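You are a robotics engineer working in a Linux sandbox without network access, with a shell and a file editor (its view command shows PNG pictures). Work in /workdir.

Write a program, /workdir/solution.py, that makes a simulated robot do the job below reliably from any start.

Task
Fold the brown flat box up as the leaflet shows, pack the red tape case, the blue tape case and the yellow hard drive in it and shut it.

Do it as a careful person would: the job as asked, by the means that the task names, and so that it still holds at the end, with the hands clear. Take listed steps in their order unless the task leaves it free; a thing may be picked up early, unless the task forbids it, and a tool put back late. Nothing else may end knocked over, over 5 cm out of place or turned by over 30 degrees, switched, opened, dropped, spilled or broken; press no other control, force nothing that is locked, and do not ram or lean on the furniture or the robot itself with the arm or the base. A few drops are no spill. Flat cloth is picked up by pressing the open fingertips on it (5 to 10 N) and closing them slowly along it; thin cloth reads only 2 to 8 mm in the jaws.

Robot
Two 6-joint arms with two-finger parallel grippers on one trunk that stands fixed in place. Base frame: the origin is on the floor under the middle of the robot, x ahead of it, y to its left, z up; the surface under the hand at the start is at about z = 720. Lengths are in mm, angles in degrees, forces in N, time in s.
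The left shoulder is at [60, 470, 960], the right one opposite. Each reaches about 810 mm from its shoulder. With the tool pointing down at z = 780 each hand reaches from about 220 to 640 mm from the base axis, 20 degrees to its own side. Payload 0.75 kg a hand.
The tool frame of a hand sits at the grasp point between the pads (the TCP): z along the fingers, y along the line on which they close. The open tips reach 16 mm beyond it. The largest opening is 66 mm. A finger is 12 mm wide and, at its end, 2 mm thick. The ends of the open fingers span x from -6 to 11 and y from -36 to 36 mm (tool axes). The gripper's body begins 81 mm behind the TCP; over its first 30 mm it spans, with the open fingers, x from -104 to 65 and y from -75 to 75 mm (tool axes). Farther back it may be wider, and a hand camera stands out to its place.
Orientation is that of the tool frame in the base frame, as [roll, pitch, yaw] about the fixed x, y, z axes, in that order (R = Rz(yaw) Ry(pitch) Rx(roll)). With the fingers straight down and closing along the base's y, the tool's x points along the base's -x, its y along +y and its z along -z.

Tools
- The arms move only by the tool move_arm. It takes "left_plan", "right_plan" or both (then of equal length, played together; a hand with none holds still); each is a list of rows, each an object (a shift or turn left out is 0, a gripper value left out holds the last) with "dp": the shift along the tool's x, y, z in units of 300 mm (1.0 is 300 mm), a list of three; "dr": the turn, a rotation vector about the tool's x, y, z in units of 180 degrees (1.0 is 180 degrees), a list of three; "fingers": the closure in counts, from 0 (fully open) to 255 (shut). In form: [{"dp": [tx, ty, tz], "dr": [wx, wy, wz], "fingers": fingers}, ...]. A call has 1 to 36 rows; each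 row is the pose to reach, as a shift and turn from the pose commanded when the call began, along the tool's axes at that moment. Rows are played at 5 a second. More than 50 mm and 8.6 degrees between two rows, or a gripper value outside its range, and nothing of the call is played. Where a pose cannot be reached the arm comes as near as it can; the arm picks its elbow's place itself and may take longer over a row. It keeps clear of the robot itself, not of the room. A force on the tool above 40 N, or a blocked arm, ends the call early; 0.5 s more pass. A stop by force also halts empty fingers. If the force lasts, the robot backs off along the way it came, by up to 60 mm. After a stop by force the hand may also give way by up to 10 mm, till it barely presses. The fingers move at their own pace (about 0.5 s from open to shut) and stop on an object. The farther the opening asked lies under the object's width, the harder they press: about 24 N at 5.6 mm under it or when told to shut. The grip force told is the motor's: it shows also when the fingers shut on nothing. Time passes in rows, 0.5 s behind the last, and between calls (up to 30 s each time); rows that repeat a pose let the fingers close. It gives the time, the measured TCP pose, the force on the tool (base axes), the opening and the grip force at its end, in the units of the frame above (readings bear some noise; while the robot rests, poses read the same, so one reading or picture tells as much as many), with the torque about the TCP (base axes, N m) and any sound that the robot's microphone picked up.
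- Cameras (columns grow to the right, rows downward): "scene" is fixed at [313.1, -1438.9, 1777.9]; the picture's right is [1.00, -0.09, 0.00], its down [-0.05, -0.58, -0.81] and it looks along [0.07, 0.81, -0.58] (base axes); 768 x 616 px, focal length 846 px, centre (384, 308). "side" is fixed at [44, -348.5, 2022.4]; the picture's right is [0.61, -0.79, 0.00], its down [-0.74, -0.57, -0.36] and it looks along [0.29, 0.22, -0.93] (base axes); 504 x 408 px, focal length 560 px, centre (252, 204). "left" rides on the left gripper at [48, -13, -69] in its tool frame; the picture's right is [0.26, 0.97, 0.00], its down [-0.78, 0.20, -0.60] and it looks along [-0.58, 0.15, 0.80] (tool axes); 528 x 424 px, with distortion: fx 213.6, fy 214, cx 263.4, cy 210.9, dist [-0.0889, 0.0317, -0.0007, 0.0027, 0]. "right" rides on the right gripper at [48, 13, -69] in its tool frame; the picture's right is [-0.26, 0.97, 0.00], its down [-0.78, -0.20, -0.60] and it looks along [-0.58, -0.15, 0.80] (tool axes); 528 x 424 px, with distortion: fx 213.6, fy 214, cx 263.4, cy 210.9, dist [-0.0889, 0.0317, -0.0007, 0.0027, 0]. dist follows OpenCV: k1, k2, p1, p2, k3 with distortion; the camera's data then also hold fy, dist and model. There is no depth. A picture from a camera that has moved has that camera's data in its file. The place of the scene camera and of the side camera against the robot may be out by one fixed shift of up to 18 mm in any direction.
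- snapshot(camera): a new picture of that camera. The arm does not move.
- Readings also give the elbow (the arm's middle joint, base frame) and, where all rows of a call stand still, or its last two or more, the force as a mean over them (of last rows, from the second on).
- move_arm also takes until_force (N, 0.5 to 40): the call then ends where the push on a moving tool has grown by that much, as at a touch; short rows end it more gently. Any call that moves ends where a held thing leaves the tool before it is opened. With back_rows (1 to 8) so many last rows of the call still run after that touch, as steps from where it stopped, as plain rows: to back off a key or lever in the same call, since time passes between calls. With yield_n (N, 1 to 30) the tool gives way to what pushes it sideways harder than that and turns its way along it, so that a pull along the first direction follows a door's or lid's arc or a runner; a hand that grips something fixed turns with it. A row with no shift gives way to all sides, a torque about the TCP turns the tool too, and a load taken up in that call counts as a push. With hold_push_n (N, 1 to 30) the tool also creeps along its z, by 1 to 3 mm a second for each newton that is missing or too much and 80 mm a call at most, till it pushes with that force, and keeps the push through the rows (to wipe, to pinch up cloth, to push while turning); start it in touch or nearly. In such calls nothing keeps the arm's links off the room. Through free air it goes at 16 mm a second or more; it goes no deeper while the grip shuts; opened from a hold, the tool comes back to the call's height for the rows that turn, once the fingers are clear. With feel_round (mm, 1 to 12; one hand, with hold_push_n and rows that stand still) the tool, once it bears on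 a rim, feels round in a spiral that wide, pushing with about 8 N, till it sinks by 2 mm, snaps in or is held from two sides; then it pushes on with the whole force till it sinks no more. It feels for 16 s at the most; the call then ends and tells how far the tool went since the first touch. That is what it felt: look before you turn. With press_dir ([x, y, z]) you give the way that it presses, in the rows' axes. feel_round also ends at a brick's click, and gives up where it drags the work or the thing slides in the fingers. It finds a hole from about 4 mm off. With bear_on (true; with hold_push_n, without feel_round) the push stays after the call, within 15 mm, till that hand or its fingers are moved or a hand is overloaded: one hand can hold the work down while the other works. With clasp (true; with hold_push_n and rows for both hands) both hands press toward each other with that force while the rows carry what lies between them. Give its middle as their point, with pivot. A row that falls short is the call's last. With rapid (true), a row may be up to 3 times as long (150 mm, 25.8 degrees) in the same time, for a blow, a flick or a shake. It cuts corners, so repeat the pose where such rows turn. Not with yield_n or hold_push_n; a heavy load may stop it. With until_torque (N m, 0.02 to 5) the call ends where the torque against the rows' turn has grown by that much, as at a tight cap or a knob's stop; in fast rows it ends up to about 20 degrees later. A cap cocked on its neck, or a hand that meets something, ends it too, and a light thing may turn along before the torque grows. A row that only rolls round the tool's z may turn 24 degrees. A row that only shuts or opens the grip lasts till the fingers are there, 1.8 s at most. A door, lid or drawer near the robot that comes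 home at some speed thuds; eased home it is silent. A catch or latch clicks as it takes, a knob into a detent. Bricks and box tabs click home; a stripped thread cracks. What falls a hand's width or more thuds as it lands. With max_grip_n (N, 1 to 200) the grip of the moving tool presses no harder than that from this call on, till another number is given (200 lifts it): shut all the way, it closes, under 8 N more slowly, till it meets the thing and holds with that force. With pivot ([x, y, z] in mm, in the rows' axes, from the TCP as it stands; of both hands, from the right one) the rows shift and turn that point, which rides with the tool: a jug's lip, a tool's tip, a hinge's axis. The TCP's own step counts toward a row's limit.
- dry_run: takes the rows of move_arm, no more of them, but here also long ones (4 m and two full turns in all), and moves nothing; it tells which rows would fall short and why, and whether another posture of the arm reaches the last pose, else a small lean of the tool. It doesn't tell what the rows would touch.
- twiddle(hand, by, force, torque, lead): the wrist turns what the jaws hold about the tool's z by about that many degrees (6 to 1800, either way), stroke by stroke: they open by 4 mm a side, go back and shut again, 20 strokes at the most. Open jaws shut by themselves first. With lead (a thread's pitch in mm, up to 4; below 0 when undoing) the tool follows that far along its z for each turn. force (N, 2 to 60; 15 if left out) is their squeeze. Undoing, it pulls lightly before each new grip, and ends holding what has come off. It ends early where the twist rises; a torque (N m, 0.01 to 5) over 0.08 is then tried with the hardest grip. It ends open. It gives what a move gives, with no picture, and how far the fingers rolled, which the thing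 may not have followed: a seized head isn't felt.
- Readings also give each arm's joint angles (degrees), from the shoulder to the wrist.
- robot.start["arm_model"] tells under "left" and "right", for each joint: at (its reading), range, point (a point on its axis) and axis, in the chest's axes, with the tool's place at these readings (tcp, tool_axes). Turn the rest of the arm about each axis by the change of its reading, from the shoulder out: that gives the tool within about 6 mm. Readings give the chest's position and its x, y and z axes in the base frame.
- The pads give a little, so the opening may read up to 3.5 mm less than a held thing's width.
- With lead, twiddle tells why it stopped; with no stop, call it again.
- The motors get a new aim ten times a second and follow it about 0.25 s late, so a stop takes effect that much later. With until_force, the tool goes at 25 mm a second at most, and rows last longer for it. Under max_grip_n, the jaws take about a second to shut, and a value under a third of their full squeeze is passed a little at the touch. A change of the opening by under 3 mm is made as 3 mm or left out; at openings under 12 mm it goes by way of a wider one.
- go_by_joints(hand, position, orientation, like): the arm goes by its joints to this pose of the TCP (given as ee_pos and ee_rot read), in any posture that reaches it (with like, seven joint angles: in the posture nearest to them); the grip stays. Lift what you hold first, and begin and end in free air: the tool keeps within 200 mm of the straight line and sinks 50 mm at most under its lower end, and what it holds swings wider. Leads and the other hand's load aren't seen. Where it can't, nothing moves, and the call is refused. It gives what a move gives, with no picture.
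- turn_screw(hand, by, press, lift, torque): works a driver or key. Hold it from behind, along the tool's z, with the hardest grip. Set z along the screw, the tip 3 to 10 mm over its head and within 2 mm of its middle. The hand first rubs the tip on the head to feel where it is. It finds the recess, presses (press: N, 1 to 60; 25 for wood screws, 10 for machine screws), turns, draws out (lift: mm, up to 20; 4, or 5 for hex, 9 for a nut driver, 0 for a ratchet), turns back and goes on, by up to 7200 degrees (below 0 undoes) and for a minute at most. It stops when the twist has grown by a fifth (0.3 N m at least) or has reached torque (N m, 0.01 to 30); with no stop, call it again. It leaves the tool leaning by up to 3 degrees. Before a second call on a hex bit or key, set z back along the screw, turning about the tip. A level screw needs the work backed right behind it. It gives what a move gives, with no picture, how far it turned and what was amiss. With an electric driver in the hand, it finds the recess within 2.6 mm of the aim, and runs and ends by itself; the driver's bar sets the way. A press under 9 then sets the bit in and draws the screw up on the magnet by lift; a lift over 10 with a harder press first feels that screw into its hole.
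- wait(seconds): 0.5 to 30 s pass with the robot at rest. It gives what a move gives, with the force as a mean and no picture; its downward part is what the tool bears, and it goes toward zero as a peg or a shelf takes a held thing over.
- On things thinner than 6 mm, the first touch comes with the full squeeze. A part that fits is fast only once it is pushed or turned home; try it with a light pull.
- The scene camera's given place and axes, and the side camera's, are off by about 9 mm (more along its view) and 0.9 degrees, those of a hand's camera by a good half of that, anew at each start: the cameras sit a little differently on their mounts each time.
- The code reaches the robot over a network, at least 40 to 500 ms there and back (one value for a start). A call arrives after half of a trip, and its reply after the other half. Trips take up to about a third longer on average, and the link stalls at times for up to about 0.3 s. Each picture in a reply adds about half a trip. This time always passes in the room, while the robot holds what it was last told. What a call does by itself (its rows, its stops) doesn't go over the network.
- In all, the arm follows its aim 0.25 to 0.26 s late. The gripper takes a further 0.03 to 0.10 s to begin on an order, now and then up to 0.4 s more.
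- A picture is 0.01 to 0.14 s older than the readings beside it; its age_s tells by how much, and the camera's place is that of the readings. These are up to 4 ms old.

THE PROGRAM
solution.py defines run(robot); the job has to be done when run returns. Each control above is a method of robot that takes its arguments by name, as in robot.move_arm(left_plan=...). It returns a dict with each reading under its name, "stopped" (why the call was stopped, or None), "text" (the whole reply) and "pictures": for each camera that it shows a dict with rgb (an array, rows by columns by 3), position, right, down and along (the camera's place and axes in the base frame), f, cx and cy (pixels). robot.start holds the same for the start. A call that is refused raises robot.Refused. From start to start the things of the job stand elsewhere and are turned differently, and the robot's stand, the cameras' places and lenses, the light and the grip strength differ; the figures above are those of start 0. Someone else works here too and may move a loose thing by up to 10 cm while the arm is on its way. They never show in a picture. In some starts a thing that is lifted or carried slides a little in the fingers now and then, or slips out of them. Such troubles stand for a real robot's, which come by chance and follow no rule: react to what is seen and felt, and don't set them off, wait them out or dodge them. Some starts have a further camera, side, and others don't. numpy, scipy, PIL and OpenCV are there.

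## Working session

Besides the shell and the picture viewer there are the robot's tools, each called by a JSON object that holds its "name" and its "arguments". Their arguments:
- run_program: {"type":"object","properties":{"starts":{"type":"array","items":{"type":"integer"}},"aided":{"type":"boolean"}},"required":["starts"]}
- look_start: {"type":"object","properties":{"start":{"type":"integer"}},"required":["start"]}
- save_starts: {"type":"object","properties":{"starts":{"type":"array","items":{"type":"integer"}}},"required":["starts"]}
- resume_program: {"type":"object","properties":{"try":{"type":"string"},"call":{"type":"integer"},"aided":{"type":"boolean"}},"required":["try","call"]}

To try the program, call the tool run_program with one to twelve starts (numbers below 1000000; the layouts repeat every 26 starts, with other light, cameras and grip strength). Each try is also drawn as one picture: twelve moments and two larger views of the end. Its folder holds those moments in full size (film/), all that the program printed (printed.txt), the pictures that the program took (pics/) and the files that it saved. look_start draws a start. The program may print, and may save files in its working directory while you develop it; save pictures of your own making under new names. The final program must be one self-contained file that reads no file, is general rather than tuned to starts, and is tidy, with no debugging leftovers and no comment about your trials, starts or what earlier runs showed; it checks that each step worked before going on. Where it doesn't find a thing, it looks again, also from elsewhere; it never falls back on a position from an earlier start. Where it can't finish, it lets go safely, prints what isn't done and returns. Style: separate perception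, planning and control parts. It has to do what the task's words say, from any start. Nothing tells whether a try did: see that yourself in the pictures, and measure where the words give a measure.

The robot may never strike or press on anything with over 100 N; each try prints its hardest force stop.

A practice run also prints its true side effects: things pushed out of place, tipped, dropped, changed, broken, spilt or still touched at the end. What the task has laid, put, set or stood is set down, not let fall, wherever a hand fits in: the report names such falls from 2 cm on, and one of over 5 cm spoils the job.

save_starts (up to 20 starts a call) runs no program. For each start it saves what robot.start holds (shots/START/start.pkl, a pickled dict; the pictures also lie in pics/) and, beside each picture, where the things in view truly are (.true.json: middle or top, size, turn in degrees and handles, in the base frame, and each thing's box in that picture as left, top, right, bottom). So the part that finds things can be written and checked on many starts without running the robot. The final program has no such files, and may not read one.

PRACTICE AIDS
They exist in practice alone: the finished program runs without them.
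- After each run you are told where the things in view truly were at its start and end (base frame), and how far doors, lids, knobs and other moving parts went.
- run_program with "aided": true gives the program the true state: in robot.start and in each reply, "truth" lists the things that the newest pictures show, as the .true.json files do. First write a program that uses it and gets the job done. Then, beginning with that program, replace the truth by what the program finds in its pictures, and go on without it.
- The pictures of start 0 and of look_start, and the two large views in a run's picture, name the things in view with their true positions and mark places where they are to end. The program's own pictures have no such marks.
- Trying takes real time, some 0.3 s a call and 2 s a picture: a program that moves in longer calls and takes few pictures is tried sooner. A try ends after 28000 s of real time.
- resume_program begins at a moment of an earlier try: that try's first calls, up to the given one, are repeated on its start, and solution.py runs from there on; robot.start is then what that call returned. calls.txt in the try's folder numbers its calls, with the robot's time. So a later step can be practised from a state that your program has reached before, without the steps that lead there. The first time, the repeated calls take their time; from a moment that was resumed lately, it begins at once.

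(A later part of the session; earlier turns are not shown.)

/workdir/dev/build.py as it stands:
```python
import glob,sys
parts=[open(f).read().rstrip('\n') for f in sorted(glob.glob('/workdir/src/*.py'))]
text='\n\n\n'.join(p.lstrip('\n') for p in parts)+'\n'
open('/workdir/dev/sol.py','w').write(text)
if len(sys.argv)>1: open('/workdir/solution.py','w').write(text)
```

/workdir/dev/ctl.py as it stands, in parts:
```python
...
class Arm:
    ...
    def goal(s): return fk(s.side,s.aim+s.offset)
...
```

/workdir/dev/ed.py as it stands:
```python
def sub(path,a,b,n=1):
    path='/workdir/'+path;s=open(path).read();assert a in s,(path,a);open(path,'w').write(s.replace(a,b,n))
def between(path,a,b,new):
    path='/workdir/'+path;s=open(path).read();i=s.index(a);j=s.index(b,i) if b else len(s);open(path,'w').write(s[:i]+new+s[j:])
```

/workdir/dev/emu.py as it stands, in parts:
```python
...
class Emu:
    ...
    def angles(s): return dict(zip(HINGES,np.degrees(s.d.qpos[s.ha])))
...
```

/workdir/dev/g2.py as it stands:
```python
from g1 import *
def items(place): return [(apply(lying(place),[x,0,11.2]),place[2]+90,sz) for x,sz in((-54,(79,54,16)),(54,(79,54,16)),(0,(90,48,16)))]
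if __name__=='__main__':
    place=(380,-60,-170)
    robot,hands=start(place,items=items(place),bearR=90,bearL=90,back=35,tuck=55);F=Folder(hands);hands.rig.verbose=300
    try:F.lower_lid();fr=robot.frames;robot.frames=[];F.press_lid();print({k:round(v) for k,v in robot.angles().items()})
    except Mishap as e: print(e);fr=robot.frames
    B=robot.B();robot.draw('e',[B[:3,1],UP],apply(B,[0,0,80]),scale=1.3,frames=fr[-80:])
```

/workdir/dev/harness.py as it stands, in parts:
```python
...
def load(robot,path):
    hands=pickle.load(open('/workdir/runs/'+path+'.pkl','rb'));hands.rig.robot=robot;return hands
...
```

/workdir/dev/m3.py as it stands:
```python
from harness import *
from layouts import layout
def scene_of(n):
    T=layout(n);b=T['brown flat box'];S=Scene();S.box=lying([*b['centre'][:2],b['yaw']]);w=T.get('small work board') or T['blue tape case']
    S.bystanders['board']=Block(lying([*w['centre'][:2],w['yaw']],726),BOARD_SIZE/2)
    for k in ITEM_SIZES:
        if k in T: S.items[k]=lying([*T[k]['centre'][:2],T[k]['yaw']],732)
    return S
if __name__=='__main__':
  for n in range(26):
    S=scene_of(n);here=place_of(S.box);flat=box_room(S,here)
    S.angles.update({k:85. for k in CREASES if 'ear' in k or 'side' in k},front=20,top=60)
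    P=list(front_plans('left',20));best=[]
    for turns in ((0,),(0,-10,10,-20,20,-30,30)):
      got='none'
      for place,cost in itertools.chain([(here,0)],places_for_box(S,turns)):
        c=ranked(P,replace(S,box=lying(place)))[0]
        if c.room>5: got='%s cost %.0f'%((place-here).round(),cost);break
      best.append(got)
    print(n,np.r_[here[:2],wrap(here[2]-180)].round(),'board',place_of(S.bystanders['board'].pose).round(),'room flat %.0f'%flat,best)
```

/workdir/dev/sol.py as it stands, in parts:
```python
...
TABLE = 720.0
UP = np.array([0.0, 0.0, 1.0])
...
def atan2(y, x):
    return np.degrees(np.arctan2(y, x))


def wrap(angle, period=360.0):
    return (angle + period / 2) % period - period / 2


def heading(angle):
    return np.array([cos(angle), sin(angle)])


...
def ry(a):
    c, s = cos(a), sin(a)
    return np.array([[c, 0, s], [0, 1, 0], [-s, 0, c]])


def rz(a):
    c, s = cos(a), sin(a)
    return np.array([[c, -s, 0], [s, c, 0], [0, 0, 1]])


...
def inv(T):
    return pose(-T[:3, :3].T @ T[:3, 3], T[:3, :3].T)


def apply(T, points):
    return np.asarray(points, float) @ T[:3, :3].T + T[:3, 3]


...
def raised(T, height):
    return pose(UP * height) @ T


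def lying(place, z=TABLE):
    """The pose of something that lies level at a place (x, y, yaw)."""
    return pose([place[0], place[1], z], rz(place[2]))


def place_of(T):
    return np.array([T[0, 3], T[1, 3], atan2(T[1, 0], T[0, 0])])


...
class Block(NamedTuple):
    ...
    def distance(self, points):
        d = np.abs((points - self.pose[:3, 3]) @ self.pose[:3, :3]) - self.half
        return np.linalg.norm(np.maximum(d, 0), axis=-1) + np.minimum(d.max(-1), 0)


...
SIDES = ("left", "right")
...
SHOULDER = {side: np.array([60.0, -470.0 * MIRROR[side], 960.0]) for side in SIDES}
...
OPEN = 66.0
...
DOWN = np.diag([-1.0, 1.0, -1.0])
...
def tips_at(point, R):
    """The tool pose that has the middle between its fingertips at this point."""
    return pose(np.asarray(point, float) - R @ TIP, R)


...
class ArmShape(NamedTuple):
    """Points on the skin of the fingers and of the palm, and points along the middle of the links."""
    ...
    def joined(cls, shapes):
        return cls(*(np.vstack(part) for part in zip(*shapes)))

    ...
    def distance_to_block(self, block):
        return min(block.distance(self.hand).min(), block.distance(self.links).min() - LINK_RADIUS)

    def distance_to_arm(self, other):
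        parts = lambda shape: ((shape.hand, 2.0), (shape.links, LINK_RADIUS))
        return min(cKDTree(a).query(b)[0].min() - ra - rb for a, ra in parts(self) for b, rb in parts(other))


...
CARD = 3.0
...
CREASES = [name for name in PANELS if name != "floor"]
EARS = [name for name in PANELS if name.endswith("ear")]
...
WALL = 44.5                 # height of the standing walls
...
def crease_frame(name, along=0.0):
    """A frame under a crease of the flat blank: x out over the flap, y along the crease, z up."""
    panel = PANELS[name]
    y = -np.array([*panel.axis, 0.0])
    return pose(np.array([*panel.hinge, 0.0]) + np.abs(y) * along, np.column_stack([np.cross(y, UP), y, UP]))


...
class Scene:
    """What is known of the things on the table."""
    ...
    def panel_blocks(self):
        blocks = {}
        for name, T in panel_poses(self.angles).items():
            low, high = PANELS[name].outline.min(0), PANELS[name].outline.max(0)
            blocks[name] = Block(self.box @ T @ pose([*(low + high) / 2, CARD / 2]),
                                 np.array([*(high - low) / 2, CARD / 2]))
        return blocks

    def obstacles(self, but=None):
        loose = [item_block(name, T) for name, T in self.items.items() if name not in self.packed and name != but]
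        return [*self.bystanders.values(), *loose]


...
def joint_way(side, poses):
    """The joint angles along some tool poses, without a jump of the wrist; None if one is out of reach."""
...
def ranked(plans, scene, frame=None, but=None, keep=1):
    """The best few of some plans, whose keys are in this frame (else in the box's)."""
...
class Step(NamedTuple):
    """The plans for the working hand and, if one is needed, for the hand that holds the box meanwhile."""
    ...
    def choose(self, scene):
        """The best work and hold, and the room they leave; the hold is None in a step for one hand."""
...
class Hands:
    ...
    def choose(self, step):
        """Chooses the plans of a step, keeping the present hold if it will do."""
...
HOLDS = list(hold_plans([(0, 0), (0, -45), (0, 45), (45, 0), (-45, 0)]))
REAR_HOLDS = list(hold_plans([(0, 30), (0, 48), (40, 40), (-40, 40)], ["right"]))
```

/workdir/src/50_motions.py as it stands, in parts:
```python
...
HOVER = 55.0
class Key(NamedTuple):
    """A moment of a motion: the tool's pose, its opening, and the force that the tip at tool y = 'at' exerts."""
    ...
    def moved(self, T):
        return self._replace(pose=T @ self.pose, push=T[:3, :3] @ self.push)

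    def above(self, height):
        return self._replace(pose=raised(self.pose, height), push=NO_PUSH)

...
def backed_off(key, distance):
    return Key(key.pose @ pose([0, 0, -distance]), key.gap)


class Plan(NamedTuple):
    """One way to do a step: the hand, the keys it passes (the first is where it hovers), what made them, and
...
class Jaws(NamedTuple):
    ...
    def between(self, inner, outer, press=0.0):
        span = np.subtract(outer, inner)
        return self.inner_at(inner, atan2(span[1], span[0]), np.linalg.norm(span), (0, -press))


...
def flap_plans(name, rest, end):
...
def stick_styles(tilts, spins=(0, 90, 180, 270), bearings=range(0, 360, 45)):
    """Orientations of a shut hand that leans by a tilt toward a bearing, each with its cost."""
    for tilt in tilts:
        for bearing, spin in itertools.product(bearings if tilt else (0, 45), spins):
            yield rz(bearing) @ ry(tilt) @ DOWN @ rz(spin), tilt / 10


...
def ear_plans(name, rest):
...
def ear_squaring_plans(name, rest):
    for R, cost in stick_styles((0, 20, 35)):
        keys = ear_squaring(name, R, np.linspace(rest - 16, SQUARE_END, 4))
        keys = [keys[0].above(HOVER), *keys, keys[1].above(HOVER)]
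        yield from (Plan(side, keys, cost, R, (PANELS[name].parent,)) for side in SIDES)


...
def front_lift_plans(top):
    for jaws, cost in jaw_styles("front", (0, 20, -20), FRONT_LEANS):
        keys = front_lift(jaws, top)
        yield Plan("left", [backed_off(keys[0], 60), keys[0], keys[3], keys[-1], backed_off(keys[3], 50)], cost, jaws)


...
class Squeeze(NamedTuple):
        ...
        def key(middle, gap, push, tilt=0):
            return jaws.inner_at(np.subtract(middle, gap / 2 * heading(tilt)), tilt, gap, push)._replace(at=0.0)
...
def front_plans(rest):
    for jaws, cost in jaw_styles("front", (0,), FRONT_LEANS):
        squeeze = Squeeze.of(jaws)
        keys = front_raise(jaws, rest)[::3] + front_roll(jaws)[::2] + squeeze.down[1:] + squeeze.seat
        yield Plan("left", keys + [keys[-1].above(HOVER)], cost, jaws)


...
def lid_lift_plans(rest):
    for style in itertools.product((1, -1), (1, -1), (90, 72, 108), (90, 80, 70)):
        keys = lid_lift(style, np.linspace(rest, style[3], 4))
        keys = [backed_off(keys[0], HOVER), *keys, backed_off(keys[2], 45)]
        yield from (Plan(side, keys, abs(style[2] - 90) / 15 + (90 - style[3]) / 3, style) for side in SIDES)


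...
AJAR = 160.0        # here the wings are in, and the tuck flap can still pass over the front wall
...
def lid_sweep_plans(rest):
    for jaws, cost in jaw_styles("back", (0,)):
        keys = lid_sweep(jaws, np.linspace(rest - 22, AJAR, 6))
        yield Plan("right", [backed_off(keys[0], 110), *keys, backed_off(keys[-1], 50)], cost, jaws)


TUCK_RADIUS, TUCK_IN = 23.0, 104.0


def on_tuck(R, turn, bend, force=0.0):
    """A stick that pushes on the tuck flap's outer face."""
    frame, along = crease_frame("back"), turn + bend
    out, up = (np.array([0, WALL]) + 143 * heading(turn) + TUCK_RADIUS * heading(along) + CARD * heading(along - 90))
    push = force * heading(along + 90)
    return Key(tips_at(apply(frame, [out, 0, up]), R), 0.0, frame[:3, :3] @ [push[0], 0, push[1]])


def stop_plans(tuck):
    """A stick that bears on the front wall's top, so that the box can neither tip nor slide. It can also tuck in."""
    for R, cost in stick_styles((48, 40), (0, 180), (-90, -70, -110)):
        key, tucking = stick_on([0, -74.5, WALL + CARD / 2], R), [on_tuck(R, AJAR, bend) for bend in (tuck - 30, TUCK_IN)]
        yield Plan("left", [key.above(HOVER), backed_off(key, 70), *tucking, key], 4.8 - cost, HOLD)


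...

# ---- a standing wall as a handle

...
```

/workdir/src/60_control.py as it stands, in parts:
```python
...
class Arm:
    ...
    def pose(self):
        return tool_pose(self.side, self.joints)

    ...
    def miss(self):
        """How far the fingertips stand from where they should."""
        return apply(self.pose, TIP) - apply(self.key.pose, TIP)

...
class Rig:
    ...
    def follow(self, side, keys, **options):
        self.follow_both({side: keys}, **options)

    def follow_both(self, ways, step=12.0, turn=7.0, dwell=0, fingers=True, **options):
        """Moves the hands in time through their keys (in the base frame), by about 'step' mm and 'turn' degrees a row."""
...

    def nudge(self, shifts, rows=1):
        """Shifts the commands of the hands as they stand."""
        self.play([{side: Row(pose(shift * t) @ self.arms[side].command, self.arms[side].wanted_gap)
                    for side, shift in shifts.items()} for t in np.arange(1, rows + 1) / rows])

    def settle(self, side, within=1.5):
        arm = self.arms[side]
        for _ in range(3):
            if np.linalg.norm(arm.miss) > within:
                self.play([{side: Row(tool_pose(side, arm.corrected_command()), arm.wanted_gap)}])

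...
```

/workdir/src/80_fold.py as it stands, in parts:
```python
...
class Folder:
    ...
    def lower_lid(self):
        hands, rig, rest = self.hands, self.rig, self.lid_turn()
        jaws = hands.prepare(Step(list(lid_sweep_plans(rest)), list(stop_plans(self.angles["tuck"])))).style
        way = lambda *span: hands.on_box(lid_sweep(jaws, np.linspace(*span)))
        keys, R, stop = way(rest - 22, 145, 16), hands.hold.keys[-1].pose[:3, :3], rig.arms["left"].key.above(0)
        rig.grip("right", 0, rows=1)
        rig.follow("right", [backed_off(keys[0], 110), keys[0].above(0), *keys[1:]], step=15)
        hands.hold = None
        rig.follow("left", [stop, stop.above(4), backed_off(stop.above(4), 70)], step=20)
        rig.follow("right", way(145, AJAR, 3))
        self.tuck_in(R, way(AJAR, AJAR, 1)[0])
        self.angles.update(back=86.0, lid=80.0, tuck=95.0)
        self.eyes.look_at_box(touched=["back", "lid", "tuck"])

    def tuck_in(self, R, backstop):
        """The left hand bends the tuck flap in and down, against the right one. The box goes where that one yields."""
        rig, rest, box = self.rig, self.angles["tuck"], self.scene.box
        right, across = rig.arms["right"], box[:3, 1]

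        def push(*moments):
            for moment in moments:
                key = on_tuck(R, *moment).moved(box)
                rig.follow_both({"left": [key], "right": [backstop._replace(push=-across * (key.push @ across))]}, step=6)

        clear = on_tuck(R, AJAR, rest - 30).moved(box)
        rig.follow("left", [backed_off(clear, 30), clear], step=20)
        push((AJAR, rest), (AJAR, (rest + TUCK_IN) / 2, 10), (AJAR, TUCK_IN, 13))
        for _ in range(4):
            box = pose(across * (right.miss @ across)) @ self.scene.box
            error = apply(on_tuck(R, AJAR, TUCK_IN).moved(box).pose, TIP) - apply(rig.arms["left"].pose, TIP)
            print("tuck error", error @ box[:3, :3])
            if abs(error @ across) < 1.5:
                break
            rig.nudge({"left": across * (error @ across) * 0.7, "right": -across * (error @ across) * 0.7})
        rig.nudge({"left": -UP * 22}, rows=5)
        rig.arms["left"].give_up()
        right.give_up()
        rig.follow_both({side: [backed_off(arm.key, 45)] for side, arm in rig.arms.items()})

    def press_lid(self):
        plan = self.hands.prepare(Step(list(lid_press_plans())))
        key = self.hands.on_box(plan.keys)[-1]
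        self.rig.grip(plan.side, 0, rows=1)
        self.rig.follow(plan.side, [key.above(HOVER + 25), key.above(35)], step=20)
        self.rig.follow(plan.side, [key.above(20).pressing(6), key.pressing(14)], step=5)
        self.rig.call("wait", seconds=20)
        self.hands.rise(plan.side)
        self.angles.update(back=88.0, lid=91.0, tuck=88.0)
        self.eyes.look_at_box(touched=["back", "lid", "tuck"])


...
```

View /workdir/viz/e.png

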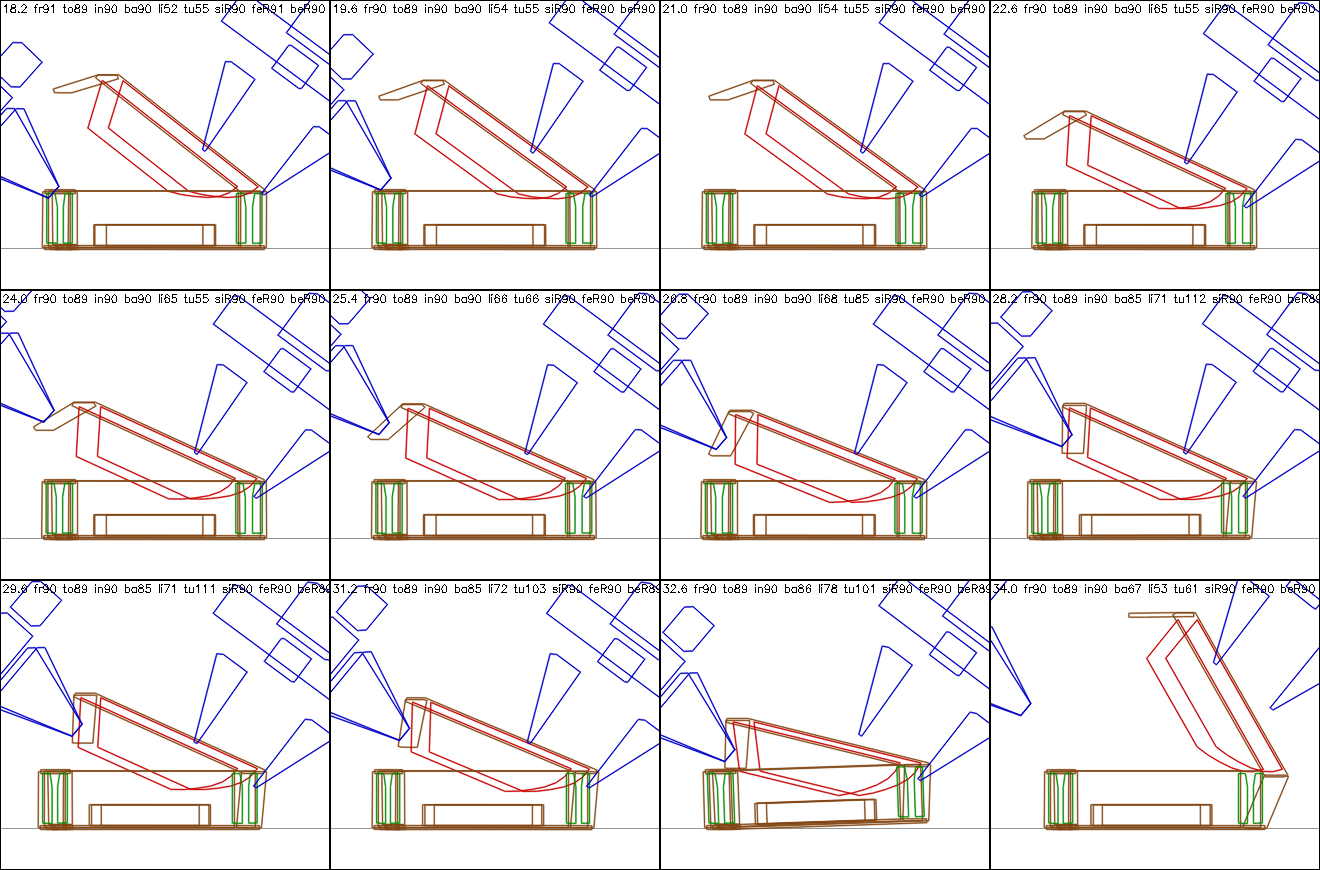

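```bash
cd /workdir/dev; python3 - <<'E'
from ed import *
between('src/80_fold.py','    def tuck_in','    def press_lid','''    def tuck_in(self, R, backstop):
        """The left hand bends the tuck flap in and down, against the right one. The box goes where that one yields."""
        rig, rest, box = self.rig, self.angles["tuck"], self.scene.box
        left, right, across, extra = rig.arms["left"], rig.arms["right"], box[:3, 1], 0.0

        def push(*moments):
            keys = [on_tuck(R, *moment).moved(pose(across * extra) @ box) for moment in moments]
            stops = [backstop._replace(push=-across * (key.push @ across) - 5 * UP) for key in keys]
            rig.follow_both({"left": keys, "right": stops}, step=5)

        clear = on_tuck(R, AJAR, rest - 30).moved(box)
        rig.follow("left", [backed_off(clear, 30), clear], step=20)
        push((AJAR, rest), (AJAR, (rest + TUCK_IN) / 2, 10), (AJAR, TUCK_IN, 12))
        for _ in range(3):
            short = (right.miss - left.miss) @ across - extra
            print("short", short)
            if short < 2.5:
                break
            extra += short
            push((AJAR, TUCK_IN, 12))
        for _ in range(3):
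            push((166, TUCK_IN, 12, 3), (172, TUCK_IN, 12, 7))
            if left.miss[2] < 9:
                break
            extra += 4
            push((AJAR, TUCK_IN, 12))
        rig.follow_both({side: [arm.key.above(0), backed_off(arm.key, 45)] for side, arm in rig.arms.items()})

''')
between('src/50_motions.py','def on_tuck','def stop_plans','''def on_tuck(R, turn, bend, force=0.0, down=0.0):
    """A stick that pushes on the tuck flap's outer face."""
    frame, along = crease_frame("back"), turn + bend
    out, up = (np.array([0, WALL]) + 143 * heading(turn) + TUCK_RADIUS * heading(along) + CARD * heading(along - 90))
    push = force * heading(along + 90) - [0, down]
    return Key(tips_at(apply(frame, [out, 0, up]), R), 0.0, frame[:3, :3] @ [push[0], 0, push[1]])


''')
sub('src/50_motions.py','stick_styles((48, 40), (0, 180), (-90, -70, -110))','stick_styles((48, 40), (90, 270), (-90, -75, -105))')
between('src/60_control.py','    def nudge','    def settle','')
E
python3 build.py; sed -i 's/B=robot.B();robot.draw(.e.,\[B\[:3,1\],UP\]/B=lying(place);robot.draw("e",[B[:3,1],UP]/' g2.py; timeout 550 python3 g2.py
```

```text
4 l2 tip [0 -74 101] miss [0 0 -0] F [0 0 0] gap -2 | box [379, -59] -170.0 fr=90 to=89 in=90 ba=32 tu=55 rs=90 rfe=90 rbe=90 rw=93 ls=90 lfe=90 lbe=90 lw=93
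5 l4 tip [0 -74 54] miss [0 -0 0] F [0 0 0] gap -2 | box [379, -59] -170.0 
6 l4 tip [0 -75 46] miss [0 -0 0] F [-0 -1 13] gap -2 | box [379, -60] -170.0 
9 r1 tip [0 287 113] miss [-0 0 -0] F [0 0 0] gap -2 | box [380, -60] -169.9 
10 r36 tip [-1 63 65] miss [-1 1 9] F [-0 0 7] gap 55 | box [379, -60] -170.0 ba=90 li=46
11 r1 tip [-1 59 58] miss [-1 -3 2] F [-1 0 6] gap 55 | box [379, -60] -169.9 li=54
12 l7 tip [-14 -125 97] miss [0 0 0] F [0 0 0] gap -2 | box [379, -60] -169.9 
13 r3 tip [-1 55 50] miss [-1 -1 4] F [2 3 11] gap 55 | box [379, -60] -169.8 li=65
14 l4 tip [-0 -81 94] miss [-0 -0 0] F [0 0 0] gap -2 | box [380, -60] -169.8 
15 l7 tip [-0 -58 76] miss [-1 3 5] F [0 -9 2] gap -2 | box [380, -58] -170.0 li=67 tu=109
15 r7 tip [-1 56 50] miss [-1 -2 4] F [0 11 -2] gap 55 | box [380, -58] -170.0 
short -5.2642221566109395
16 l6 tip [-0 -61 44] miss [-2 1 3] F [-3 -8 6] gap -2 | box [380, -56] -170.7 ba=87 li=82
16 r6 tip [-0 57 50] miss [-1 -3 4] F [-0 9 -2] gap 56 | box [380, -56] -170.7 
17 l6 tip [-5 -99 71] miss [0 0 -0] F [0 0 0] gap -2 | box [382, -60] -171.1 tu=91
17 r6 tip [0 82 82] miss [-0 -0 0] F [0 0 0] gap 55 | box [382, -60] -171.1 
18 look box [382, -60] -171.1 
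22 r1 tip [0 -48 126] miss [0 0 -0] F [0 0 0] gap -2 | box [382, -61] -171.1 
23 r4 tip [0 -48 81] miss [0 -0 0] F [0 0 0] gap -2 | box [382, -61] -171.1 
24 r7 tip [4 -47 42] miss [4 0 -4] F [3 -1 13] gap -2 | box [382, -60] -170.8 to=92 li=94 tu=83
26 r8 tip [3 -49 101] miss [2 -2 0] F [0 0 0] gap -2 | box [382, -59] -170.7 to=89
27 look box [382, -59] -170.7 
{'front': 90, 'top': 89, 'inner': 92, 'back': 88, 'lid': 93, 'tuck': 85, 'sideR': 91, 'fearR': 90, 'bearR': 90, 'wingR': 93, 'sideL': 91, 'fearL': 90, 'bearL': 90, 'wingL': 93}
```

View /workdir/viz/e.png

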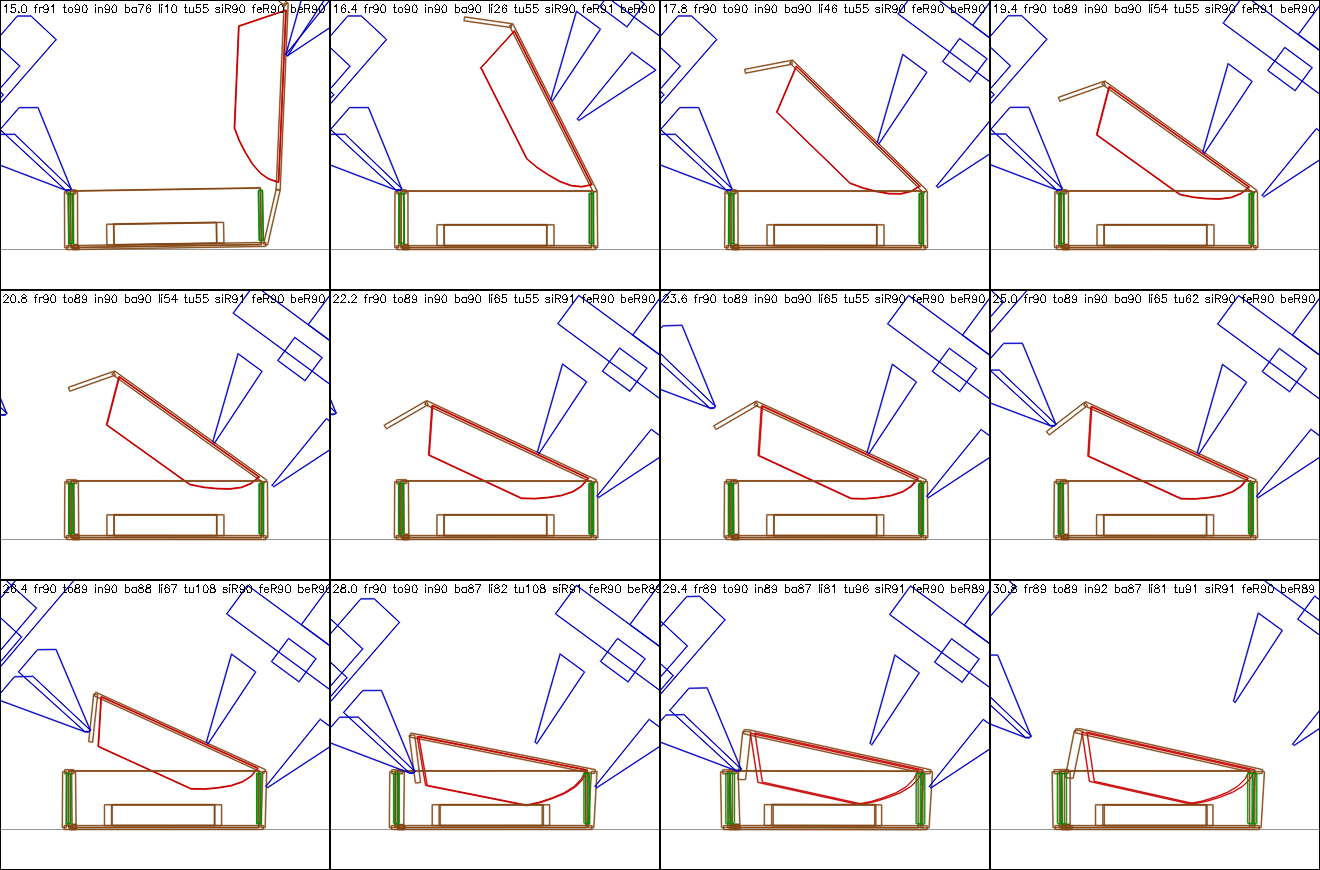

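```bash
cd /workdir/dev
python3 - <<'E'
from ed import *
sub('src/50_motions.py','TUCK_RADIUS, TUCK_IN = 23.0, 104.0','TUCK_RADIUS, TUCK_IN = 21.0, 103.0')
sub('src/80_fold.py','''rig.follow("right", way(145, AJAR, 3))
        self.tuck_in(R, way(AJAR, AJAR, 1)[0])''','''rig.follow("right", way(145, AJAR + 3, 3))
        self.tuck_in(R, rig.arms["right"].key)''')
sub('src/50_motions.py','''# ---- a standing wall''','''# ---- packing: the tape cases go in with room for the fingers, and are pushed apart for the drive

SLOTS = (50.0, -50.0)       # where the tape cases are set down, along the box's x
PACKED_Y = 3.0
SPREAD = 58.0


def item_grips():
    """The ways to take an item across its width, in its own frame, each with its cost."""
    for lean, spin in itertools.product((0, 14, -14, 26, -26, 36, -36), (0, 180)):
        yield tips_at([0, 0, 8], ry(lean) @ DOWN @ rz(spin)), abs(lean) / 8


def carrying_way(start, goal, turn):
    """The poses of an item from where it lies to where it is to lie. It goes no higher than it must."""
    a, b = np.array([*start[:3, 3], place_of(start)[2]]), np.array([*goal[:3, 3], place_of(start)[2] + turn])
    near = max(1 - 150 / np.linalg.norm(b[:2] - a[:2]), 0)
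    stops = [(0, 0, a[2]), (0, 0, a[2] + 26), (near / 2, 0.4, TABLE + 46), (near, 0.8, TABLE + 60), (1, 1, TABLE + 60),
             (1, 1, b[2])]
    return [lying([*(a + (b - a) * t)[:2], a[3] + turn * u], z) for t, u, z in stops]


def carry_plans(scene, name, goal):
    """Plans in the box's frame that take an item to a goal, which it may reach either way round."""
    start = inv(scene.box) @ scene.items[name]
    least = wrap(place_of(goal)[2] - place_of(start)[2], 180)
    for (grip, cost), turn in itertools.product(item_grips(), (least, least - 180 * np.sign(least))):
        way = [inv(scene.box) @ T @ grip for T in carrying_way(scene.items[name], scene.box @ goal, turn)]
        keys = [Key(raised(way[0], HOVER), OPEN), *(Key(T, 60.0) for T in way), Key(raised(way[-1], HOVER + 10), 60.0)]
        yield from (Plan(side, keys, cost + abs(turn) / 60, (grip, turn), ("lid", "tuck")) for side in SIDES)


def spread_plans():
    for grip, cost in item_grips():
        key = Key(lying([0, PACKED_Y, 90], CARD) @ grip, SPREAD)
        yield from (Plan(side, [key.above(HOVER + 10), key], cost, None, ("lid", "tuck")) for side in SIDES)


# ---- a standing wall''')
E
python3 build.py; cat layouts.py; cat > g3.py <<'E'
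from m3 import *
for n in range(26):
    S=scene_of(n);out=[]
    for name,T in S.items.items():
        best={}
        for side in SIDES:
            P=[Plan(side,[Key(raised(g,HOVER),OPEN),Key(g,OPEN)],c,atan2(g[0,2],-g[2,2])) for g,c in item_grips()]
            ch=ranked(P,S,T,but=name)[0];best[side]=(round(ch.room),round(ch.plan.style))
        out.append('%s d%.0f %s %s'%(name[0],np.linalg.norm(T[:2,3]-SHOULDER['left'][:2]),best['left'],best['right'] if best['right'][0]>0 else ''))
    print(n,place_of(S.box).round(),place_of(S.bystanders['board'].pose).round(),' | '.join(out))
E
python3 g3.py
```

```text
import json,glob,numpy as np
def layout(n):
    T={}
    for f in glob.glob('/workdir/shots/%d/pics/*.true.json'%n):
        d=json.load(open(f))
        for t in (d if isinstance(d,list) else [v for v in d.values() if isinstance(v,list) and v and isinstance(v[0],dict)][0]): T[t['name']]=t
    return T
if __name__=='__main__':
    from box import *
    for n in range(26):
        T=layout(n);b=T['brown flat box'];B=box_pose(*b['centre'][:2],b['yaw']);w=T.get('small work board') or T['blue tape case']
        W=box_pose(*w['centre'][:2],w['yaw']);C=apply(inv(B)@W,[[sx*70,sy*130,0] for sx in (1,-1) for sy in (1,-1)])
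        d=lambda k,p:np.linalg.norm((np.array(p)[:2]-SHOULDER[k][:2]))
        it=[T[k]['centre'] for k in ('red tape case','blue tape case','yellow hard drive') if k in T]
        print(n,'box',b['centre'][:2],(b['yaw']%360)-180,'board',w['centre'][:2],w['yaw'],'nearest y %.0f'%C[:,1].max(),'| L,R floor %.0f %.0f front %.0f %.0f'%(d('left',b['centre']),d('right',b['centre']),d('left',apply(B,[0,-120,0])),d('right',apply(B,[0,-120,0]))),'items L',[int(d('left',p)) for p in it],'R',[int(d('right',p)) for p in it])
0 [ 446. -185.  179.] [435. 192. 160.] r d498 (2, 0)  | b d467 (2, 0)  | y d451 (2, 0) 
1 [421. -96. 174.] [398. 281.  25.] r d323 (2, 0)  | b d387 (2, 0)  | y d459 (2, 0) 
2 [ 514. -208. -172.] [498. 166. -40.] r d547 (2, 0)  | b d533 (2, 0)  | y d532 (2, 0) 
3 [396. -86. 165.] [498. 284.  68.] r d391 (2, 0)  | b d476 (2, 0)  | y d560 (2, 0) 
4 [ 410. -228.  158.] [301.  90.  11.] r d373 (2, 0)  | b d450 (2, 0)  | y d530 (2, 0) (2, 0)
5 [ 481. -235.  154.] [ 405.  170. -158.] r d535 (2, 0)  | b d457 (2, 0)  | y d384 (2, 0) 
6 [ 449. -180.  171.] [ 384.  161. -129.] r d533 (2, 0)  | b d448 (2, 0)  | y d363 (2, 0) 
7 [ 438.  -79. -175.] [ 364.  223. -106.] r d471 (2, 0)  | b d392 (2, 0)  | y d315 (2, 0) 
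8 [ 451. -119. -178.] [ 402.  225. -114.] r d505 (2, 0)  | b d421 (2, 0)  | y d338 (2, 0) 
9 [ 410.  -17. -171.] [356. 306. 142.] r d335 (2, 0)  | b d338 (2, 0)  | y d362 (2, 0) 
10 [ 404. -102.  166.] [ 366.  239. -114.] r d467 (2, 0)  | b d383 (2, 0)  | y d301 (2, 0) 
11 [ 420. -126.  155.] [358. 161.  72.] r d357 (2, 0)  | b d429 (2, 0)  | y d506 (2, 0) 
12 [ 440. -154.  176.] [315. 155. 149.] r d442 (2, 0)  | b d405 (2, 0)  | y d385 (2, 0) 
13 [ 444. -167. -172.] [557. 186. 100.] r d509 (2, 0)  | b d572 (2, 0)  | y d639 (-4, -36) 
14 [ 405. -250.  150.] [ 384.   89. -118.] r d580 (2, 0)  | b d500 (2, 0)  | y d423 (2, 0) 
15 [ 462. -174. -171.] [418. 149. 176.] r d536 (2, 0)  | b d481 (2, 0)  | y d434 (2, 0) 
16 [397. -71. 173.] [464. 240. 113.] r d419 (2, 0)  | b d465 (2, 0)  | y d521 (2, 0) 
17 [ 400.  -77. -178.] [521. 272.  28.] r d439 (2, 0)  | b d502 (2, 0)  | y d571 (2, 0) 
18 [ 491. -222.  164.] [435. 157.  35.] r d407 (2, 0)  | b d488 (2, 0)  | y d571 (2, 0) 
19 [ 489. -257. -169.] [510.  73. -92.] r d667 (-33, 36)  | b d600 (1, 14)  | y d537 (2, 0) 
20 [ 404.  -31. -179.] [ 374.  319. -177.] r d397 (2, 0)  | b d348 (2, 0)  | y d316 (2, 0) 
21 [ 463. -100. -176.] [497. 214.  11.] r d454 (2, 0)  | b d506 (2, 0)  | y d566 (2, 0) 
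22 [ 468. -128. -173.] [428. 230.  24.] r d371 (2, 0)  | b d439 (2, 0)  | y d513 (2, 0) 
23 [ 413. -169.  167.] [362. 172. 178.] r d486 (2, 0)  | b d424 (2, 0)  | y d372 (2, 0) 
24 [ 390. -127.  151.] [ 347.  173. -109.] r d490 (2, 0)  | b d413 (2, 0)  | y d339 (1, 14) 
25 [ 446. -188.  159.] [367. 132. -91.] r d519 (2, 0)  | b d457 (2, 0)  | y d404 (2, 0) 
```

```bash
cd /workdir/dev; cat > g4.py <<'E'
from harness import *
import multiprocessing as mp
A0=dict.fromkeys(CREASES,0.);A1={**A0,'left side':94,'right side':94};A2={**A1,**{e:76 for e in EARS}}
A3={**A2,'front':90,'top':85,'inner':95,'left side':90,'right side':90,'left front ear':90,'right front ear':90};A4={**A3,'left wing':93,'right wing':93,'tuck':55};A5={**A4,'back':35}
def slot(x): return [Plan(s,[Key(raised(T,HOVER+10),60),Key(T,60)],c,None,('lid','tuck')) for g,c in item_grips() for s in('left',) for T in[lying([x,3,90],3)@g] if c<1]
def steps():
  return {'sR':(A0,Step(list(flap_plans('right side',40,160)))),'sL':(A0,Step(list(flap_plans('left side',40,160)))),
  **{short(e):(A1,Step(list(ear_plans(e,-43)),HOLDS)) for e in EARS},
  'top':(A2,Step(list(flap_plans('top',35,122)))),'lift':({**A2,'top':65},Step(list(front_lift_plans(65)),REAR_HOLDS)),'roll':({**A2,'top':65,'front':28},Step(list(front_plans(28)),REAR_HOLDS)),
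  'qR':(A3,Step(list(ear_squaring_plans('right back ear',76)),HOLDS)),'qL':(A3,Step(list(ear_squaring_plans('left back ear',76)),HOLDS)),
  'wR':(A3,Step(list(flap_plans('right wing',40,150)))),'wL':(A3,Step(list(flap_plans('left wing',40,150)))),'tu':(A3,Step(list(flap_plans('tuck',25,100)))),
  'raise':(A4,Step(list(lid_lift_plans(0)),HOLDS)),'pack':(A5,Step(slot(-50))),'shut':(A5,Step(list(lid_sweep_plans(35)),list(stop_plans(55))))}
ST=steps()
def job(place):
    out=[]
    for k,(A,st) in ST.items():
        t=time.time();w,h,room=st.choose(Scene(box=lying(place),angles=dict(A)));out.append((room,w.plan.cost+(h.plan.cost if h else 0),time.time()-t))
    return out
if __name__=='__main__':
    P=list(itertools.product((340,380,420,460,500),range(-220,101,40),(150,165,180,195,210)))
    R=np.array(mp.Pool(2).map(job,P,4));pickle.dump((P,list(ST),R),open('/workdir/viz/maps.pkl','wb'));print(dict(zip(ST,R[:,:,2].mean(0).round(2))))
E
time timeout 575 python3 g4.py
```

```text
{'sR': np.float64(0.01), 'sL': np.float64(0.0), 'rfe': np.float64(0.06), 'rbe': np.float64(0.05), 'lfe': np.float64(0.05), 'lbe': np.float64(0.04), 'top': np.float64(0.0), 'lift': np.float64(0.04), 'roll': np.float64(0.04), 'qR': np.float64(0.19), 'qL': np.float64(0.13), 'wR': np.float64(0.0), 'wL': np.float64(0.0), 'tu': np.float64(0.0), 'raise': np.float64(0.07), 'pack': np.float64(0.0), 'shut': np.float64(0.01)}
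real	1m21.640s
user	2m40.995s
sys	0m0.091s
```

```bash
cd /workdir/dev; cat > g5.py <<'E'
import pickle,numpy as np,sys
P,N,R=pickle.load(open('/workdir/viz/maps.pkl','rb'));P=np.array(P);room=R[:,:,0]
ys=sorted(set(P[:,1]));print('rows x=340..500; blocks yaw 150..210; cols y',ys)
def show(names):
    r=room[:,[N.index(n) for n in names]].min(1).reshape(5,len(ys),5);print(names)
    for i in range(5): print('   '+' | '.join(''.join('.' if v<0 else '%d'%min(9,v) for v in r[i,:,k]) for k in range(5)))
for g in (['sR','sL'],['rfe','rbe','lfe','lbe'],['top'],['lift'],['roll'],['qR'],['qL'],['wR'],['wL'],['tu'],['raise'],['pack'],['shut'],N[2:]): show(g)
E
python3 g5.py
```

```text
rows x=340..500; blocks yaw 150..210; cols y [np.int64(-220), np.int64(-180), np.int64(-140), np.int64(-100), np.int64(-60), np.int64(-20), np.int64(20), np.int64(60), np.int64(100)]
['sR', 'sL']
   000....0. | ......... | ......... | ......... | 000.0....
   99991.... | 775.....3 | ......... | 1773..... | 110....19
   9999550.. | 999351... | 993...... | 10....153 | 1....0559
   99555.... | 9545..... | 52....... | ........5 | .......55
   6553..... | 210...... | ......... | ......... | ........3
['rfe', 'rbe', 'lfe', 'lbe']
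   ......... | ......... | ......... | ......... | .........
   ......... | ......... | .....0000 | ......... | .........
   ......... | ......444 | ....1590. | ...344... | .........
   ......... | ........1 | .....99.. | ...0..... | .........
   ......... | ......... | ......... | ......... | .........
['top']
   992..9999 | 999..2999 | 9995..899 | 99998.099 | 99995..59
   92...6999 | 992...999 | 999...399 | 99987..79 | 999997..9
   8.....999 | 95....499 | 990....98 | 9999...09 | 99999...3
   ......299 | 5......89 | 984....09 | 9997....4 | 99999....
   .......49 | ........9 | 98......2 | 999...... | 9999.....
['lift']
   ........9 | ........9 | .......29 | .......29 | .......39
   .......19 | .......99 | .......09 | .......99 | ......399
   ......177 | .......19 | .......89 | .......99 | ......499
   .....7129 | ......486 | .......67 | .....1.67 | ......260
   .....7795 | .....7992 | ......52. | .......0. | .........
['roll']
   ........9 | ........9 | ........9 | ........9 | ........9
   ......... | .......49 | .......48 | .......49 | .......99
   .......44 | .......39 | .......88 | .......99 | ......899
   .......79 | .......88 | .......89 | ......164 | ......690
   .......96 | ......871 | ......81. | ......04. | ......2..
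['qR']
   ......... | ......... | ...41...2 | ..185..22 | ..73.5..2
   ......... | .......22 | ....5...5 | ...585.26 | ...8...22
   .......22 | .......66 | .......26 | ....71999 | ...37.999
   ........3 | .....3.66 | .....7766 | .....6259 | ....58999
   ......... | .....0002 | ......561 | .....4851 | .....8594
['qL']
   ...6..... | ..15...44 | ..551..4. | ..51..4.. | ..35.0...
   ...44.... | ...569.44 | ..2866640 | ..15682.. | ...500...
   ...299883 | ...199982 | ...78990. | ...8948.. | ...54....
   ....99882 | ....9992. | ....8434. | ...0884.. | ....82...
   .....985. | .....720. | .....63.. | ....22... | .........
['wR']
   ......... | ......... | ......... | 999999993 | 999971...
   ......... | ......... | 835888883 | 9999997.. | 9971.....
   ......... | 22222222. | 999999995 | 999820... | 83.......
   999999900 | 999999999 | 99999970. | 52....... | .........
   999999999 | 999999994 | 98574.... | ......... | .........
['wL']
   ......... | 999999999 | 999999999 | 98999948. | 99998....
   999999999 | 999999999 | 999999999 | 9999963.. | 9982.....
   999999999 | 999999999 | 99999997. | 9999..... | .........
   999999999 | 999999997 | 9999590.. | 550...... | .........
   999999999 | 999999989 | 982...... | ......... | .........
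['tu']
   666666666 | 999999999 | 999999999 | 999999999 | 999999999
   999999996 | 999999999 | 999999999 | 999999999 | 999999999
   99999999. | 999999997 | 999999999 | 999999999 | 999999997
   99999992. | 999999990 | 999999995 | 999999994 | 99999999.
   9999997.. | 99999995. | 99999998. | 99999996. | 9999998..
['raise']
   ..69991.. | ..5999... | ..8991... | ..8892222 | ..7699222
   ...999... | ...99.... | ..288022. | ..158222. | ...800.22
   ...59.... | ...305... | ...088... | ....7892. | ...37092.
   .......2. | ....0.... | ....088.. | .....68.. | ....5899.
   ......... | ......... | .....0... | ....056.. | .....88..
['pack']
   ......499 | ......899 | ......999 | .....1999 | .....6999
   .......89 | .......99 | .......99 | ......699 | ......999
   ........9 | ........9 | .......19 | .......79 | .......99
   ......... | ......... | ......... | ........5 | ........9
   ......... | ......... | ......... | ......... | .........
['shut']
   ......... | 999999999 | 999999999 | 999999999 | 61.047999
   ..3999998 | .99999999 | 999999999 | 999999999 | 996259999
   ...199999 | .09999999 | 499999999 | 599999999 | 697589999
   .....9999 | ..0999999 | .69999999 | .99999999 | .9999994.
   ......199 | ....89999 | ..7999999 | .0999999. | .3653....
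['rfe', 'rbe', 'lfe', 'lbe', 'top', 'lift', 'roll', 'qR', 'qL', 'wR', 'wL', 'tu', 'raise', 'pack', 'shut']
   ......... | ......... | ......... | ......... | .........
   ......... | ......... | ......... | ......... | .........
   ......... | ......... | ......... | ......... | .........
   ......... | ......... | ......... | ......... | .........
   ......... | ......... | ......... | ......... | .........
```

```bash
cd /workdir/dev; cat > why.py <<'E'
from g4 import *
def why(ch,S,other=None):
    p=ch.plan;way=joint_way(p.side,[S.box@k.pose for k in p.keys])
    if way is None: return p.side[0]+' unreachable'
    shape=ArmShape.joined([ArmShape.at(p.side,q,k.gap) for q,k in zip(way,p.keys)])
    d=dict(ends=2*(min((way-JOINT_RANGE[:,0]).min(),(JOINT_RANGE[:,1]-way).min())-6),elbow=way[:,2].min()-34,wrist=(way[:,4]*np.sign(way[0,4])).min()-12,stand=shape.distance_to_block(STAND)-15,table=4*(shape.palm[:,2].min()-TABLE-3.5))
    if S.obstacles(): d['things']=min(shape.distance_to_block(b)-6 for b in S.obstacles())
    if p.avoid: B=S.panel_blocks();d['panels']=3*(min(B[n].distance(shape.hand).min() for n in p.avoid)-6)
    if other is not None and other.shape is not None: d['arm']=shape.distance_to_arm(other.shape)-18
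    return p.side[0]+' c%.1f '%p.cost+' '.join('%s %.0f'%kv for kv in d.items() if kv[1]<10)
def explain(name,place):
    A,st=ST[name];S=Scene(box=lying(place),angles=dict(A));w,h,room=st.choose(S)
    print(name,place,'room %.0f'%room,'| work',why(w,S,h),'| hold',why(h,S) if h else '')
if __name__=='__main__':
    for n in sys.argv[1:]:
        for place in [(340,-100,180),(380,-60,180),(380,-20,180),(380,-60,210),(380,-60,150),(420,-20,180),(420,-60,195)]: explain(n,place)
E
python3 why.py lift roll rfe lfe raise
```

```text
lift (340, -100, 180) room -0 | work l c9.3 ends 2 elbow 8 wrist -0 stand -37 arm -34 | hold r c0.0 
lift (380, -60, 180) room -0 | work l c5.3 ends 6 elbow 10 wrist -0 arm -27 | hold r c0.0 
lift (380, -20, 180) room -1 | work l c5.3 wrist -1 arm -26 | hold r c0.0 
lift (380, -60, 210) room -50 | work l unreachable | hold r c0.0 
lift (380, -60, 150) room -7 | work l c5.3 ends -7 elbow -3 arm -46 | hold r c0.0 
lift (420, -20, 180) room -0 | work l c5.3 ends -0 elbow 6 wrist 7 arm -47 | hold r c0.0 
lift (420, -60, 195) room -16 | work l c9.3 ends -16 elbow -10 wrist 7 stand -4 arm -34 | hold r c0.0 
roll (340, -100, 180) room -2 | work l c0.0 ends -2 elbow 9 arm -21 | hold r c0.0 
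roll (380, -60, 180) room -14 | work l c4.0 ends -14 elbow -3 arm -18 | hold r c0.0 
roll (380, -20, 180) room -6 | work l c4.0 ends 7 arm -6 | hold r c2.0 
roll (380, -60, 210) room -6 | work l c4.0 ends 9 wrist 6 arm -6 | hold r c2.0 
roll (380, -60, 150) room -12 | work l c0.0 ends -12 elbow -1 arm -21 | hold r c0.0 
roll (420, -20, 180) room -10 | work l c4.0 ends -10 elbow 2 arm -19 | hold r c0.0 
roll (420, -60, 195) room -4 | work l c0.0 ends -4 elbow 7 wrist 7 arm -21 | hold r c0.0 
rfe (340, -100, 180) room -2 | work l c3.2 wrist -2 stand -42 arm -18 | hold r c0.0 
rfe (380, -60, 180) room -2 | work l c4.1 wrist -2 stand -45 arm -13 | hold r c0.0 
rfe (380, -20, 180) room 5 | work l c4.1 ends 9 stand 8 arm 5 | hold r c2.0 
rfe (380, -60, 210) room -3 | work r c4.1 ends -3 stand -47 arm -23 | hold l c2.0 
rfe (380, -60, 150) room 16 | work l c4.1  | hold r c2.0 
rfe (420, -20, 180) room 6 | work l c4.2 stand 6 | hold r c2.0 
rfe (420, -60, 195) room 5 | work l c4.1 arm 5 | hold r c2.0 
lfe (340, -100, 180) room 5 | work l c4.1 ends 5 arm 7 | hold r c2.0 
lfe (380, -60, 180) room 7 | work l c3.5 arm 7 | hold r c2.0 
lfe (380, -20, 180) room 11 | work l c4.1  | hold r c2.0 
lfe (380, -60, 210) room 4 | work l c4.1 wrist 4 arm 7 | hold r c2.0 
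lfe (380, -60, 150) room -50 | work l unreachable | hold r c0.0 
lfe (420, -20, 180) room 6 | work l c3.5 ends 6 arm 7 | hold r c2.0 
lfe (420, -60, 195) room 12 | work l c4.1  | hold r c2.0 
raise (340, -100, 180) room 14 | work r c6.7  | hold l c5.0 
raise (380, -60, 180) room 9 | work r c6.7  | hold l c3.5 panels 9
raise (380, -20, 180) room 0 | work r c6.7 arm 0 | hold l c6.0 
raise (380, -60, 210) room 1 | work r c3.3 arm 1 | hold l c6.0 
raise (380, -60, 150) room 17 | work r c6.7  | hold l c3.5 
raise (420, -20, 180) room 9 | work r c6.7  | hold l c3.5 panels 9
raise (420, -60, 195) room 7 | work r c3.3  | hold l c7.5 ends 7 panels 9
```

```bash
cd /workdir/dev; python3 - <<'E'
import pickle,numpy as np
d=pickle.load(open('/workdir/shots/0/start.pkl','rb'))
for j in d['arm_model']['left']['joints'] if 'joints' in d['arm_model']['left'] else d['arm_model']['left']: print(j)
print(d.keys())
E
cat t_leaf.py; python3 - <<'E'
import cv2,numpy as np,glob
T=[]
for n in (4,11,12,14,15,19,23,25,0):
    f=glob.glob('/workdir/shots/%d/pics/*scene.png'%n)[0];im=cv2.imread(f);im=cv2.resize(im,(500,400),interpolation=cv2.INTER_AREA);cv2.putText(im,str(n),(5,25),0,.9,(0,255,0),2);T.append(im)
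cv2.imwrite('/workdir/viz/m.png',np.vstack([np.hstack(T[i:i+3]) for i in(0,3,6)]))
E
```

```text
at
range
point
axis
slides
tcp
tool_axes
dict_keys(['stopped', 'text', 't', 'left_ee_pos', 'left_ee_rot', 'left_contact_force', 'left_torque', 'left_finger_gap', 'left_grasp_force', 'left_joint angles', 'left_elbow', 'right_ee_pos', 'right_ee_rot', 'right_contact_force', 'right_torque', 'right_finger_gap', 'right_grasp_force', 'right_joint angles', 'right_elbow', 'chest position', 'chest axes', 'pictures', 'arm_model'])
from see import *
import pickle,json
np.set_printoptions(precision=1,suppress=True,linewidth=200)
def quad(p):
    rgb=cv2.GaussianBlur(p['rgb'],(0,0),1).astype('f4');r,g,b=rgb[...,0],rgb[...,1],rgb[...,2]
    m=((r>130)&((r-b)/r<.27)).astype('u1');m=cv2.morphologyEx(m,cv2.MORPH_OPEN,np.ones((3,3)))
    m=cv2.morphologyEx(m,cv2.MORPH_CLOSE,np.ones((5,5)))
    cs,_=cv2.findContours(m,cv2.RETR_EXTERNAL,cv2.CHAIN_APPROX_NONE);c=max(cs,key=cv2.contourArea);h=cv2.convexHull(c)
    return cv2.approxPolyDP(h,8,True)[:,0].astype(float)
for s in (2,5,13,15,16,21,23,0,3,7,10,18):
    d=pickle.load(open(f'../shots/{s}/start.pkl','rb'));T={}
    for t in json.load(open(f'../shots/{s}/pics/000_side.true.json'))['things']: T[t['name']]=t
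    b=T['brown flat box'];B=box_pose(*b['centre'][:2],b['yaw'])
    p=d['pictures']['side'];Tc,H,n=Picture(p).fit_blank(inv(B)@cam_pose(p));q=quad(p)
    p2=d['pictures']['scene'];Tc2,H,n=Picture(p2).fit_blank(inv(B)@cam_pose(p2));q2=quad(p2)
    def ray(p,T,u): return T[:3,3],unit(T[:3,:3]@[(u[0]+.5-p['cx'])/p['f'],(u[1]+.5-p['cy'])/p['f'],1])
    unit=lambda v:v/np.linalg.norm(v);out=[]
    for u in q:
        best=[]
        for v in q2:
            (a,da),(c,dc)=ray(p,B@Tc,u),ray(p2,B@Tc2,v);t=np.linalg.lstsq(np.c_[da,-dc],c-a,rcond=None)[0];X=a+da*t[0];Y=c+dc*t[1]
            if 700<X[2]<1100: best.append((np.linalg.norm(X-Y),(X+Y)/2))
        if best and min(best,key=lambda z:z[0])[0]<10: out.append(min(best,key=lambda z:z[0])[1])
    print(s,b['centre'][:2],b['yaw'],len(q),len(q2),*[o.round(0) for o in out])
```

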